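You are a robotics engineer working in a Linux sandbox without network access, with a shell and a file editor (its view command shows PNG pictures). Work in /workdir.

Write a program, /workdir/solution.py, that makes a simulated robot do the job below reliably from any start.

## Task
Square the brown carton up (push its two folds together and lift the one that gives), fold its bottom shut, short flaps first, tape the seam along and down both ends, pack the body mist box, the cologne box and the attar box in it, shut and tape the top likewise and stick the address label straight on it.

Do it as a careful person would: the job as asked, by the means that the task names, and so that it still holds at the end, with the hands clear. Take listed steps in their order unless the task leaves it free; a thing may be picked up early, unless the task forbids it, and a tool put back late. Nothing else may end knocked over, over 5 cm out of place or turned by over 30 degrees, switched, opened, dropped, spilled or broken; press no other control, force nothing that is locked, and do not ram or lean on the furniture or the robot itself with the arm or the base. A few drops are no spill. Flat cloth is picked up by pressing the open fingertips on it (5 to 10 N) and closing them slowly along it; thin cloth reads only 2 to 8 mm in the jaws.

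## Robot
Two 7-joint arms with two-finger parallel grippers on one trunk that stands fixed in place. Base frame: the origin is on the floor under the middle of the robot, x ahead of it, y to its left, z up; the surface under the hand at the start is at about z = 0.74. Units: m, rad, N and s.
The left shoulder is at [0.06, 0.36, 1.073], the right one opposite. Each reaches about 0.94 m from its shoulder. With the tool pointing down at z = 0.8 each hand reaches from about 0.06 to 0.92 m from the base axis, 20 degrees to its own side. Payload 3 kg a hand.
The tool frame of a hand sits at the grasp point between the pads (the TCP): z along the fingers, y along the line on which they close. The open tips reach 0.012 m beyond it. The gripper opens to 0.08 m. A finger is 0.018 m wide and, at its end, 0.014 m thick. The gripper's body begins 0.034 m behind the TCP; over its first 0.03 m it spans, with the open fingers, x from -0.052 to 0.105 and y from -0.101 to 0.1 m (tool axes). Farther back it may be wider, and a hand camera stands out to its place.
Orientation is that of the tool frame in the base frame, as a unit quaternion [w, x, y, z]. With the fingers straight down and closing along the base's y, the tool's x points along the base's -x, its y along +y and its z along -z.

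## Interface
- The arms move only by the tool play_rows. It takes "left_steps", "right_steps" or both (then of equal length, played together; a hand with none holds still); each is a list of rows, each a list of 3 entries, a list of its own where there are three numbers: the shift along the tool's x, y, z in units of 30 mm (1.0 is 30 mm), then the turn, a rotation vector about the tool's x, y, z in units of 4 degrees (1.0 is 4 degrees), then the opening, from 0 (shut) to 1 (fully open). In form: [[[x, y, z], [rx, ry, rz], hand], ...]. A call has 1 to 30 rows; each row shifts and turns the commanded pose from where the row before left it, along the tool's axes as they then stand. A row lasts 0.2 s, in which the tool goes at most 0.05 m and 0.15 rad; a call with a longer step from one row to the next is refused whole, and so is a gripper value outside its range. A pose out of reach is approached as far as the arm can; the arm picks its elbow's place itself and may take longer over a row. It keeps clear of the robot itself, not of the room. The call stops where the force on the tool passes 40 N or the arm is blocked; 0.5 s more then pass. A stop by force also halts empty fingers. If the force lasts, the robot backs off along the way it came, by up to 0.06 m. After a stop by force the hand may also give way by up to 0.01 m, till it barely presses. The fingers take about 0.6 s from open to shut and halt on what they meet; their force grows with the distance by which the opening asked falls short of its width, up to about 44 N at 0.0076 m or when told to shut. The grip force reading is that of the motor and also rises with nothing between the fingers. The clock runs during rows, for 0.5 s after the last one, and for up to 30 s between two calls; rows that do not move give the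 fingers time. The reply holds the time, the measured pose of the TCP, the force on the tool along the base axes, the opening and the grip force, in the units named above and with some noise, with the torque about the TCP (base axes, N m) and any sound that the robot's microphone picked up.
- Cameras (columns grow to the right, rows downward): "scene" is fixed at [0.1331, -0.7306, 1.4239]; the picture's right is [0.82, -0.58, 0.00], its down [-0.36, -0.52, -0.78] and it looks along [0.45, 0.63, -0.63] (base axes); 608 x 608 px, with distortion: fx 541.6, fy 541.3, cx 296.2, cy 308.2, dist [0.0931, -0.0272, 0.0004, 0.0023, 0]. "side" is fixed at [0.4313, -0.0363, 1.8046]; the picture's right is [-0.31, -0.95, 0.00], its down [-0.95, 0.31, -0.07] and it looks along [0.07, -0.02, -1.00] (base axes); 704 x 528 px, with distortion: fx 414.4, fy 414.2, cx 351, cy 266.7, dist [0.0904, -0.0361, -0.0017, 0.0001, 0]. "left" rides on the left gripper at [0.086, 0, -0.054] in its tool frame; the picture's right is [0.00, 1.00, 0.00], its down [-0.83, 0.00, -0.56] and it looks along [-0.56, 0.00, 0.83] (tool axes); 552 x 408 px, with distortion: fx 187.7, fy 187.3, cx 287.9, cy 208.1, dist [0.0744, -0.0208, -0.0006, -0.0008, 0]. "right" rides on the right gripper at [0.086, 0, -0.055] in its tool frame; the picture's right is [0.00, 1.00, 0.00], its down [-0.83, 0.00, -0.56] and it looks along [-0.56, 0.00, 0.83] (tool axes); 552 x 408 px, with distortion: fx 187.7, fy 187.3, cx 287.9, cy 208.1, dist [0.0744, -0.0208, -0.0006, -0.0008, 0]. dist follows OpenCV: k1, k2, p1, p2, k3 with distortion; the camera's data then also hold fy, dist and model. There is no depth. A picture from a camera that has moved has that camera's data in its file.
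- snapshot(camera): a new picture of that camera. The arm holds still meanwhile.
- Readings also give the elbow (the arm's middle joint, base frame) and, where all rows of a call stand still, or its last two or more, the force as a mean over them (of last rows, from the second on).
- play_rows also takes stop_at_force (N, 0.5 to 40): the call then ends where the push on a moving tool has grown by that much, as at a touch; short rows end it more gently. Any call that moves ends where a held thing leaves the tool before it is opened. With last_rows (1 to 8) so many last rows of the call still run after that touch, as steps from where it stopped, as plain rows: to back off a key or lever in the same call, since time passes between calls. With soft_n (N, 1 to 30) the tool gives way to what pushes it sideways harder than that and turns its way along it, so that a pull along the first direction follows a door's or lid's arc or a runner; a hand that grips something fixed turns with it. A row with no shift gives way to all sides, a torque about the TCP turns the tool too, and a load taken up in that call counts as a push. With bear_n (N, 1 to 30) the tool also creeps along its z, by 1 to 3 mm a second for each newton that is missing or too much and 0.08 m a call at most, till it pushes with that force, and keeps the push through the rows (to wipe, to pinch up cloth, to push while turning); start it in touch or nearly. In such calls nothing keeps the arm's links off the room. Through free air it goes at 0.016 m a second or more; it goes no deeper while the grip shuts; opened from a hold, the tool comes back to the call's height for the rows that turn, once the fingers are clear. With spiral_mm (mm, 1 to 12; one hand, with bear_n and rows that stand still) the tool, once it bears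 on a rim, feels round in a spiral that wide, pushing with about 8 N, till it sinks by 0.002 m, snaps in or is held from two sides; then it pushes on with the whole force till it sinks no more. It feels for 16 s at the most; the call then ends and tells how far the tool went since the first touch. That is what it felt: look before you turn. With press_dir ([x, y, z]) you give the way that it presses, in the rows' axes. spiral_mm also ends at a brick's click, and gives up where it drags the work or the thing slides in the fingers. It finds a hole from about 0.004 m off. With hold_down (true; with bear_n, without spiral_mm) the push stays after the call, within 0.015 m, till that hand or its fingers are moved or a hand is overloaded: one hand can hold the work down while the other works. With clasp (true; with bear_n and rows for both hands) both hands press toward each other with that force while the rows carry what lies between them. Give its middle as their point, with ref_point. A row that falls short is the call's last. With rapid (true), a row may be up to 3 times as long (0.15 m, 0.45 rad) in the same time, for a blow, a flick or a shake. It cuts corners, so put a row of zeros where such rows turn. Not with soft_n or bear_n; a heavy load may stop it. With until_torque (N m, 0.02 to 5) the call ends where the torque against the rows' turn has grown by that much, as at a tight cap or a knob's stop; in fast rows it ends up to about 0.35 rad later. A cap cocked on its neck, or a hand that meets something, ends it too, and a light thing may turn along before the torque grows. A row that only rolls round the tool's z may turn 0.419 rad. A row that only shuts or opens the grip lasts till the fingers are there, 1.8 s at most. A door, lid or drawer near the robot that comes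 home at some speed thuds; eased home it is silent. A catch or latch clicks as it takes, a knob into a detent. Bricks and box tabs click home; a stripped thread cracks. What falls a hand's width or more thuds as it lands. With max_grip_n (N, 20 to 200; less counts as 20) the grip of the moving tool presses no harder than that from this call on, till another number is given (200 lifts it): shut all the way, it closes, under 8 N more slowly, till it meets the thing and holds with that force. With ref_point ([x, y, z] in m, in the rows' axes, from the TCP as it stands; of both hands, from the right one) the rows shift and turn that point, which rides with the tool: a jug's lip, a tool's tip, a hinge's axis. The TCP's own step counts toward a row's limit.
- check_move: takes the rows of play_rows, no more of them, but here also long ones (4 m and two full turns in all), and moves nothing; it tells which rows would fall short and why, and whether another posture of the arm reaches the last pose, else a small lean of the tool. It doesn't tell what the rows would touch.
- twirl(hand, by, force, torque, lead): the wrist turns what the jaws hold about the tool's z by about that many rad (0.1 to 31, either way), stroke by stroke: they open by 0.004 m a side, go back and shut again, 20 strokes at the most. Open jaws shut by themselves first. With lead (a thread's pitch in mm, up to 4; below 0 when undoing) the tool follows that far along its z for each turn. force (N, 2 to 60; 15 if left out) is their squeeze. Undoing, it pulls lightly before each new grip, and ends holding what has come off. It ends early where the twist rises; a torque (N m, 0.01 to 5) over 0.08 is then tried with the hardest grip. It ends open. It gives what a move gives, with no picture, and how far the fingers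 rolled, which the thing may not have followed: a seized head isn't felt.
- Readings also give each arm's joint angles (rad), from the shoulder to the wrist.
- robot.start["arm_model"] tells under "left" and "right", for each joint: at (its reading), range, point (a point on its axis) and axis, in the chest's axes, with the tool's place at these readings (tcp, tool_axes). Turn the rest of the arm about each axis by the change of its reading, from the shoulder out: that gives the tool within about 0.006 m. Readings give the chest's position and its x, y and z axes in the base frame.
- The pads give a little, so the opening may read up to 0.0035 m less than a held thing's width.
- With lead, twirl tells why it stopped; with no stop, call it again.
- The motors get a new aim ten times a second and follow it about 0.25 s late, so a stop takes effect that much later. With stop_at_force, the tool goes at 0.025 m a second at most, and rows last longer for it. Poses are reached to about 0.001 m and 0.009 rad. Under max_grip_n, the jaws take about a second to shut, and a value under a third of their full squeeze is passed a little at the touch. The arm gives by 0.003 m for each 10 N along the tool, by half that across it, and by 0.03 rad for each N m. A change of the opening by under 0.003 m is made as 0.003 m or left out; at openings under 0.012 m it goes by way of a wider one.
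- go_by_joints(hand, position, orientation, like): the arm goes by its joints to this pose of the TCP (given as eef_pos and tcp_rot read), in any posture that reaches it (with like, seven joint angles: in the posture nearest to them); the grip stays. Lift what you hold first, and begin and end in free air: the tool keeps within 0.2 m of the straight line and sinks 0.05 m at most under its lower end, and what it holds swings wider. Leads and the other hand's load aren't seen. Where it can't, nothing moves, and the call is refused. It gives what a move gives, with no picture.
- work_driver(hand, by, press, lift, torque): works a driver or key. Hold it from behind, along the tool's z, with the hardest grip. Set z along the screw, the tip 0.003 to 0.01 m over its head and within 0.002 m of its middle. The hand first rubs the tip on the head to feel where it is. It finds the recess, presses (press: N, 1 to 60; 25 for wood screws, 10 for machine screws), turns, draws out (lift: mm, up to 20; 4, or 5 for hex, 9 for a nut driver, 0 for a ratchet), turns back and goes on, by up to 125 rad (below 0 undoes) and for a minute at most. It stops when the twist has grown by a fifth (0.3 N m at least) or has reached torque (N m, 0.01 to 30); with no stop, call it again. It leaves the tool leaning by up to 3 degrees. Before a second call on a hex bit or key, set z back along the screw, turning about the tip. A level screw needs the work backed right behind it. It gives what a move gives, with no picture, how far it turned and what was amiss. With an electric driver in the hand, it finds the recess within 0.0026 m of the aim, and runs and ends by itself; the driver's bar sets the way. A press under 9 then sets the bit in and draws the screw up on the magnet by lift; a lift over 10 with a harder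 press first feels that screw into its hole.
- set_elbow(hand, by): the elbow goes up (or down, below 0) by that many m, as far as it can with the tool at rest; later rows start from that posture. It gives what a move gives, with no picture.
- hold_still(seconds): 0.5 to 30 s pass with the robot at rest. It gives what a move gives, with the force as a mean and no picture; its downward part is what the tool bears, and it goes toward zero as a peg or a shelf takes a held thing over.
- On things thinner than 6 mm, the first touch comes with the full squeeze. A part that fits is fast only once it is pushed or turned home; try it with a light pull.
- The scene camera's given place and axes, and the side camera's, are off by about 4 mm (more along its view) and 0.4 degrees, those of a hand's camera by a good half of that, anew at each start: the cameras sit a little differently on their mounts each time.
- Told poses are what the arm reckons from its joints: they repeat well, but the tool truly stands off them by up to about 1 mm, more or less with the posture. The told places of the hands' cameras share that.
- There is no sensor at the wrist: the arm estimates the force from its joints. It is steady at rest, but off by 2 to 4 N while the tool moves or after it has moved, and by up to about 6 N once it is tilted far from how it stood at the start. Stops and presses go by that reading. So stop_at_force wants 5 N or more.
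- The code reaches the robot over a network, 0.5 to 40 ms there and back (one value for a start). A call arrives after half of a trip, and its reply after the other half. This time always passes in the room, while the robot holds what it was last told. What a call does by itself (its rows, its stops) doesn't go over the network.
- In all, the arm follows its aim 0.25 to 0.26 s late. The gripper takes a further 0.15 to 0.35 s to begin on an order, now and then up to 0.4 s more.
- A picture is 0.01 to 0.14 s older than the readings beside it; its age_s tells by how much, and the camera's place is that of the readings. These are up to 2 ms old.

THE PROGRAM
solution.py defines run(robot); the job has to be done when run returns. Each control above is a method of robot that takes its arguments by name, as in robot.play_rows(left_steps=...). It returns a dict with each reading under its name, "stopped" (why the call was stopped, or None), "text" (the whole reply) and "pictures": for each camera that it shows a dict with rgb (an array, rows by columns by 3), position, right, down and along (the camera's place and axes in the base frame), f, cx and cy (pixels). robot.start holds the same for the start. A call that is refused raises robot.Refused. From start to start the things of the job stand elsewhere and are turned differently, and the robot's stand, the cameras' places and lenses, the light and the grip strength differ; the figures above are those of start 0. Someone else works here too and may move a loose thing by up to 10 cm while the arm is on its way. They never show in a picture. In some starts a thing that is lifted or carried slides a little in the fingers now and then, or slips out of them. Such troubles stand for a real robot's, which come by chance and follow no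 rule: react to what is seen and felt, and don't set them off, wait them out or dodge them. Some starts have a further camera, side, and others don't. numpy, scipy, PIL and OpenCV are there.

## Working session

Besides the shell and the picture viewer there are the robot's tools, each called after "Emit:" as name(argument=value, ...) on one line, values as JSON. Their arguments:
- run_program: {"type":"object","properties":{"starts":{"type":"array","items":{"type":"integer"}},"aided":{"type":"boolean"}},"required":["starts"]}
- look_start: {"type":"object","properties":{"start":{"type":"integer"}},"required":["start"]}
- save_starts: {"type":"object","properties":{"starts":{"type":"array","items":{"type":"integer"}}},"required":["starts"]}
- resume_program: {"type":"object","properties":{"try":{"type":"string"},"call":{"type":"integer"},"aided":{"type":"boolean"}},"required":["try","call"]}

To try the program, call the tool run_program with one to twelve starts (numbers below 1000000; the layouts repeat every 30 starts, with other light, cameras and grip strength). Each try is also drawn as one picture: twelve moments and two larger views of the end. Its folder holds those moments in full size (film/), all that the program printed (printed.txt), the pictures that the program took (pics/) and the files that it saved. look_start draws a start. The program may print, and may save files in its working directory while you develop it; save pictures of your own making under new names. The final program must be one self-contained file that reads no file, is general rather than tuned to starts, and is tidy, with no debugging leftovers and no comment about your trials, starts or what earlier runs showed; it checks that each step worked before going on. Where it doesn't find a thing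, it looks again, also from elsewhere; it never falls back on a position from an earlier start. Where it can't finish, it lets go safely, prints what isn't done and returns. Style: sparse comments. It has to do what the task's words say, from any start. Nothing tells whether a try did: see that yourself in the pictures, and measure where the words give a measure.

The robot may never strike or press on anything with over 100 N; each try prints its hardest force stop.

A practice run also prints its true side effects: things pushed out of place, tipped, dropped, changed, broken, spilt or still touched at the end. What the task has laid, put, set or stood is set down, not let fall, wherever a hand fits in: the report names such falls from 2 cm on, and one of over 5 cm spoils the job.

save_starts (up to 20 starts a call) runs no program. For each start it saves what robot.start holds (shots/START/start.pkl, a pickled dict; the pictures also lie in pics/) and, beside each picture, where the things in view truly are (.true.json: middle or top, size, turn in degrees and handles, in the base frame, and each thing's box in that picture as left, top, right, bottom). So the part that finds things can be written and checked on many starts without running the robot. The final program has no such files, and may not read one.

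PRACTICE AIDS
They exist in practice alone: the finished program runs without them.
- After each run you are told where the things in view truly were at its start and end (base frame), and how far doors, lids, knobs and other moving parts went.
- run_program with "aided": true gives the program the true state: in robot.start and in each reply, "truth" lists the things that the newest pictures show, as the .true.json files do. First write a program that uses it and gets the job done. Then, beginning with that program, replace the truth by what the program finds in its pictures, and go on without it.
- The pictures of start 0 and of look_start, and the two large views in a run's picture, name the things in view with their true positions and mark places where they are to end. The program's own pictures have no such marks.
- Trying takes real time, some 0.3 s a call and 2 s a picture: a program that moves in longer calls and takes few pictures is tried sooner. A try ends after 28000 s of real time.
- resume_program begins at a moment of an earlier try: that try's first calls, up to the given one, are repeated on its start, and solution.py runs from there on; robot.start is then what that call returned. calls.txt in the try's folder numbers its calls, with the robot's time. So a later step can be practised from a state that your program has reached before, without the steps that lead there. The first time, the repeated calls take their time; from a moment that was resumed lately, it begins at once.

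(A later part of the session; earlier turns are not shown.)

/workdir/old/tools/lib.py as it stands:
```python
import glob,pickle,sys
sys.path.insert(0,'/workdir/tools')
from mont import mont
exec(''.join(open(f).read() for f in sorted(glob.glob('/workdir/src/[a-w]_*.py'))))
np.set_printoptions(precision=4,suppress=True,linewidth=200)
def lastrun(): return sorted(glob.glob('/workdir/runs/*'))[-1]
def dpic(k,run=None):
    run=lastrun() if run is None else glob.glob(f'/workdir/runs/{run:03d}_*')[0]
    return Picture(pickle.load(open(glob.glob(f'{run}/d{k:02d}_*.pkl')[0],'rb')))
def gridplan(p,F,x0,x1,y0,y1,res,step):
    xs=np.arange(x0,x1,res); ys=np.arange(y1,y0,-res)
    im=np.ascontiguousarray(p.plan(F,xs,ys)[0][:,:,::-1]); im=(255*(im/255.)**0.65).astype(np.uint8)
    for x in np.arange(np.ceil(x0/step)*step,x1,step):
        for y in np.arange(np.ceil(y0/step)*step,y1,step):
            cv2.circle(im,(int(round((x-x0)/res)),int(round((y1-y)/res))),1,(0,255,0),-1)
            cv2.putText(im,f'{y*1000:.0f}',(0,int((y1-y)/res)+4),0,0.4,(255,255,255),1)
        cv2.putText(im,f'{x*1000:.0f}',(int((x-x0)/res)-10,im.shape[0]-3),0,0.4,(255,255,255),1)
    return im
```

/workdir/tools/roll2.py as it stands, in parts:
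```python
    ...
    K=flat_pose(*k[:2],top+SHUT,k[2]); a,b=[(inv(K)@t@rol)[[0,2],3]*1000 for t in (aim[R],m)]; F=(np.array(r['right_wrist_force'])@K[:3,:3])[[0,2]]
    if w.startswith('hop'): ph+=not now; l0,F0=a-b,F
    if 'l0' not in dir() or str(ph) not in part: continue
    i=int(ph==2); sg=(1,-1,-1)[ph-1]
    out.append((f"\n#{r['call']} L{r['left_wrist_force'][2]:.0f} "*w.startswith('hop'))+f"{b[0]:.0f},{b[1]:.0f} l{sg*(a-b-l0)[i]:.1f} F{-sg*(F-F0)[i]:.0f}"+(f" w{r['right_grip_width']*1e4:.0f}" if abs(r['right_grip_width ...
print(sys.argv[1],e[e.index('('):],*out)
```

```bash
cd /workdir && python3 - <<'E'
s=open('tools/roll2.py').read()
s=s.replace("l0,F0=a-b,F","l0,F0,T0=a-b,F,T").replace("    if w.startswith('hop'): ph","    T=np.array(r['right_wrist_torque'])@K[:3,1]\n    if w.startswith('hop'): ph")
s=s.replace("F{-sg*(F-F0)[i]:.0f}\"","F{-sg*(F-F0)[i]:.0f} T{abs(T-T0)*100:.0f}\"").replace("L{r['left_wrist_force'][2]:.0f} ","L{r['left_wrist_force'][2]:.0f} G{r['right_finger_force']:.0f} ")
s=s.replace("    i=int(ph==2)","    if now and b[0]<-125 and not w.startswith('hop'): continue\n    i=int(ph==2)")
open('tools/roll2.py','w').write(s)
E
for k in 0 1 2 3; do P=1 python3 tools/roll2.py 048_start1 $k; done; P=23 python3 tools/roll2.py 048_start1 3; for s in 0 2 24; do P=13 python3 tools/roll2.py 048_start$s $((s==0)); done; for s in 1 3 9 14 7 28 0 2 24; do grep -m1 "@see tape gun.*" <(grep -A400 "== 3" runs/048_start$s/log.txt) | cut -d')' -f2 | tr '\n' ' '; done
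```

```text
048_start1 (0.426,0.006,-145) err -3,5,-0.0 skew 2 [86, 89, 85, 85] 
#181 L21 G25 -131,-45 l0.0 F-0 T0 | -121,-45 l0.1 F-0 T18 | -117,-45 l-0.2 F-1 T16 | -116,-46 l2.6 F2 T57 | -116,-46 l3.7 F3 T69 | -115,-46 l4.2 F4 T65 | -114,-45 l4.3 F4 T73 | -112,-44 l3.9 F4 T76 w223 | -111,-44 l5.0 F4 T80 w223 | -110,-43 l5.5 F4 T75 w226 | -109,-25 l3.3 F4 T82 w228 | -109,-6 l1.8 F3 T61 w228 |
048_start1 (0.429,0.003,-145) err -2,3,-0.1 skew 1 [83, 85, 86, 87] 
#288 L18 G25 -131,-46 l0.0 F-0 T0 | -121,-45 l0.7 F0 T10 | -120,-46 l2.6 F2 T22 | -120,-47 l3.9 F4 T47 rip | -117,-44 l3.4 F4 T38 | -116,-44 l4.0 F5 T45 w223 | -117,-44 l4.9 F5 T39 w223 | -115,-25 l3.4 F4 T48 w226 rip | -115,-6 l3.3 F4 T58 w226 rip |
048_start1 (0.430,0.007,-144) err -3,5,1.0 skew 1 [86, 90, 64, 83] 
#362 L19 G25 -130,-45 l0.0 F-0 T0 | -120,-46 l0.4 F0 T6 | -117,-45 l0.5 F0 T7 | -117,-46 l3.2 F3 T23 | -115,-44 l3.6 F3 T28 | -114,-44 l4.2 F3 T29 | -113,-44 l5.3 F3 T30 w223 | -111,-43 l5.5 F4 T36 w226 | -110,-25 l2.7 F2 T23 w228 | -110,-6 l2.1 F3 T50 w228 |
048_start1 (0.434,0.005,-144) err -3,3,-0.2 skew 1 [85, 90, 81, 81] 
#473 L20 G25 -131,-45 l0.0 F-0 T0 | -121,-45 l0.0 F-1 T2 | -120,-46 l2.9 F3 T51 | -120,-47 l3.4 F3 T46 | -118,-47 l3.3 F2 T49 rip | -117,-47 l3.4 F4 T59 | -115,-45 l3.6 F3 T55 w223 | -114,-44 l4.0 F4 T74 w226 | -114,-26 l3.5 F3 T71 w226 rip | -114,-7 l3.4 F4 T55 w226 rip |
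048_start1 (0.434,0.005,-144) err -3,3,-0.2 skew 1 [85, 90, 81, 81] 
#484 L20 G25 -92,19 l-0.0 F0 T0 rip | -94,16 l5.1 F10 T49 | -78,15 l4.3 F9 T66 rip | -58,16 l4.8 F10 T67 rip | -23,16 l4.7 F12 T33 rip | 12,17 l5.0 F14 T16 rip | 48,16 l4.6 F12 T19 rip | 79,15 l4.1 F9 T40 rip, rip | 105,14 l3.7 F7 T22 rip | 
#498 L13 G25 128,-9 l-0.0 F0 T0 | 118,-7 l0.1 F1 T18 | 116,-7 l3.1 F5 T34 rip | 115,-7 l3.6 F4 T41 | 113,-8 l3.0 F4 T42 w223 | 113,-8 l3.6 F4 T37 w226 | 112,-26 l2.4 F4 T21 w226 | 112,-43 l2.3 F3 T10 w226 | 111,-43 l1.8 F2 T6 w226 | 111,-45 l2.6 F3 T19 w226 | 110,-44 l2.4 F1 T23 w226 snap |
048_start0 (0.461,0.006,-156) err -0,4,0.5 skew 3 [86, 86, 92, 87] 
#213 L19 G44 -131,-46 l0.0 F-0 T0 | -121,-45 l0.6 F3 T24 | -121,-47 l1.9 F4 T31 | -121,-44 l4.0 F6 T78 rip | -121,-44 l4.7 F6 T77 | -120,-26 l4.8 F6 T102 rip | -121,-7 l5.1 F7 T82 rip | 
#237 L14 G44 126,-6 l-0.0 F0 T0 | 120,-6 l4.2 F6 T67 rip | 120,-23 l4.0 F7 T80 rip | 120,-42 l4.2 F5 T76 rip | 119,-42 l4.5 F5 T74 | 118,-41 l4.3 F5 T74 snap |
048_start2 (0.425,0.035,-142) err 1,4,0.8 skew 1 [85, 84, 90, 88] 
#156 L16 G42 -131,-44 l0.0 F-0 T0 | -121,-44 l0.1 F1 T0 | -118,-45 l-0.0 F-0 T6 | -117,-45 l2.1 F3 T49 | -117,-45 l4.2 F3 T70 rip | -117,-45 l5.3 F3 T80 | -117,-44 l5.8 F5 T94 | -116,-26 l5.3 F4 T81 rip | -116,-7 l5.4 F5 T98 rip | 
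#180 L16 G42 127,-6 l-0.0 F0 T0 | 120,-6 l3.3 F3 T40 rip | 120,-7 l5.0 F6 T48 | 120,-25 l4.8 F4 T59 rip | 120,-43 l5.0 F5 T51 rip | 119,-43 l4.8 F7 T74 | 118,-43 l4.3 F4 T65 | 118,-43 l4.6 F7 T82 | 119,-43 l6.1 F8 T86 snap |
048_start24 (0.450,0.034,-152) err -1,5,-0.0 skew 3 [71, 88, 65, 88] 
#165 L20 G43 -131,-45 l0.0 F-0 T0 w220 | -121,-46 l-0.4 F-1 T4 w220 | -119,-46 l1.8 F0 T37 w220 | -119,-48 l4.8 F3 T80 w220 rip | -119,-46 l6.3 F5 T97 w220 | -118,-27 l5.8 F5 T97 w220 rip | -118,-8 l5.7 F6 T98 w220 rip | 
#190 L14 G43 126,-9 l-0.0 F0 T0 w220 | 119,-7 l2.6 F4 T52 w220 rip | 119,-8 l4.3 F6 T70 w220 | 118,-26 l4.0 F4 T63 w220 rip | 118,-27 l4.7 F6 T71 w220 | 118,-44 l4.3 F7 T52 w220 rip | 117,-44 l4.1 F5 T66 w220 | 116,-44 l4.1 F6 T82 w220 snap, rip | 117,-44 l5.7 F7 T76 w220 snap |
 err 2,1,-0.5  err -1,1,0.1  err -1,-1,0.6  err 0,-1,-0.3  err -0,0,0.6  err -0,1,-0.3  err -0,-0,0.2  err 1,-0,-0.1  err 1,1,-0.3 
```

```bash
cd /workdir && wc src/*.py
```

```text
  122   347  2643 src/a_base.py
  103   644  5161 src/b_kin.py
  174  1098  8744 src/c_arms.py
  114   904  7588 src/dev.py
  145  1013  6836 src/e_poses.py
  183  1254  9964 src/f_cam.py
   78   512  4221 src/g_looks.py
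  213  1519 12518 src/h_scene.py
   50   435  3668 src/i_keys.py
  564  3031 29097 src/j_job.py
 1746 10757 90440 total
```

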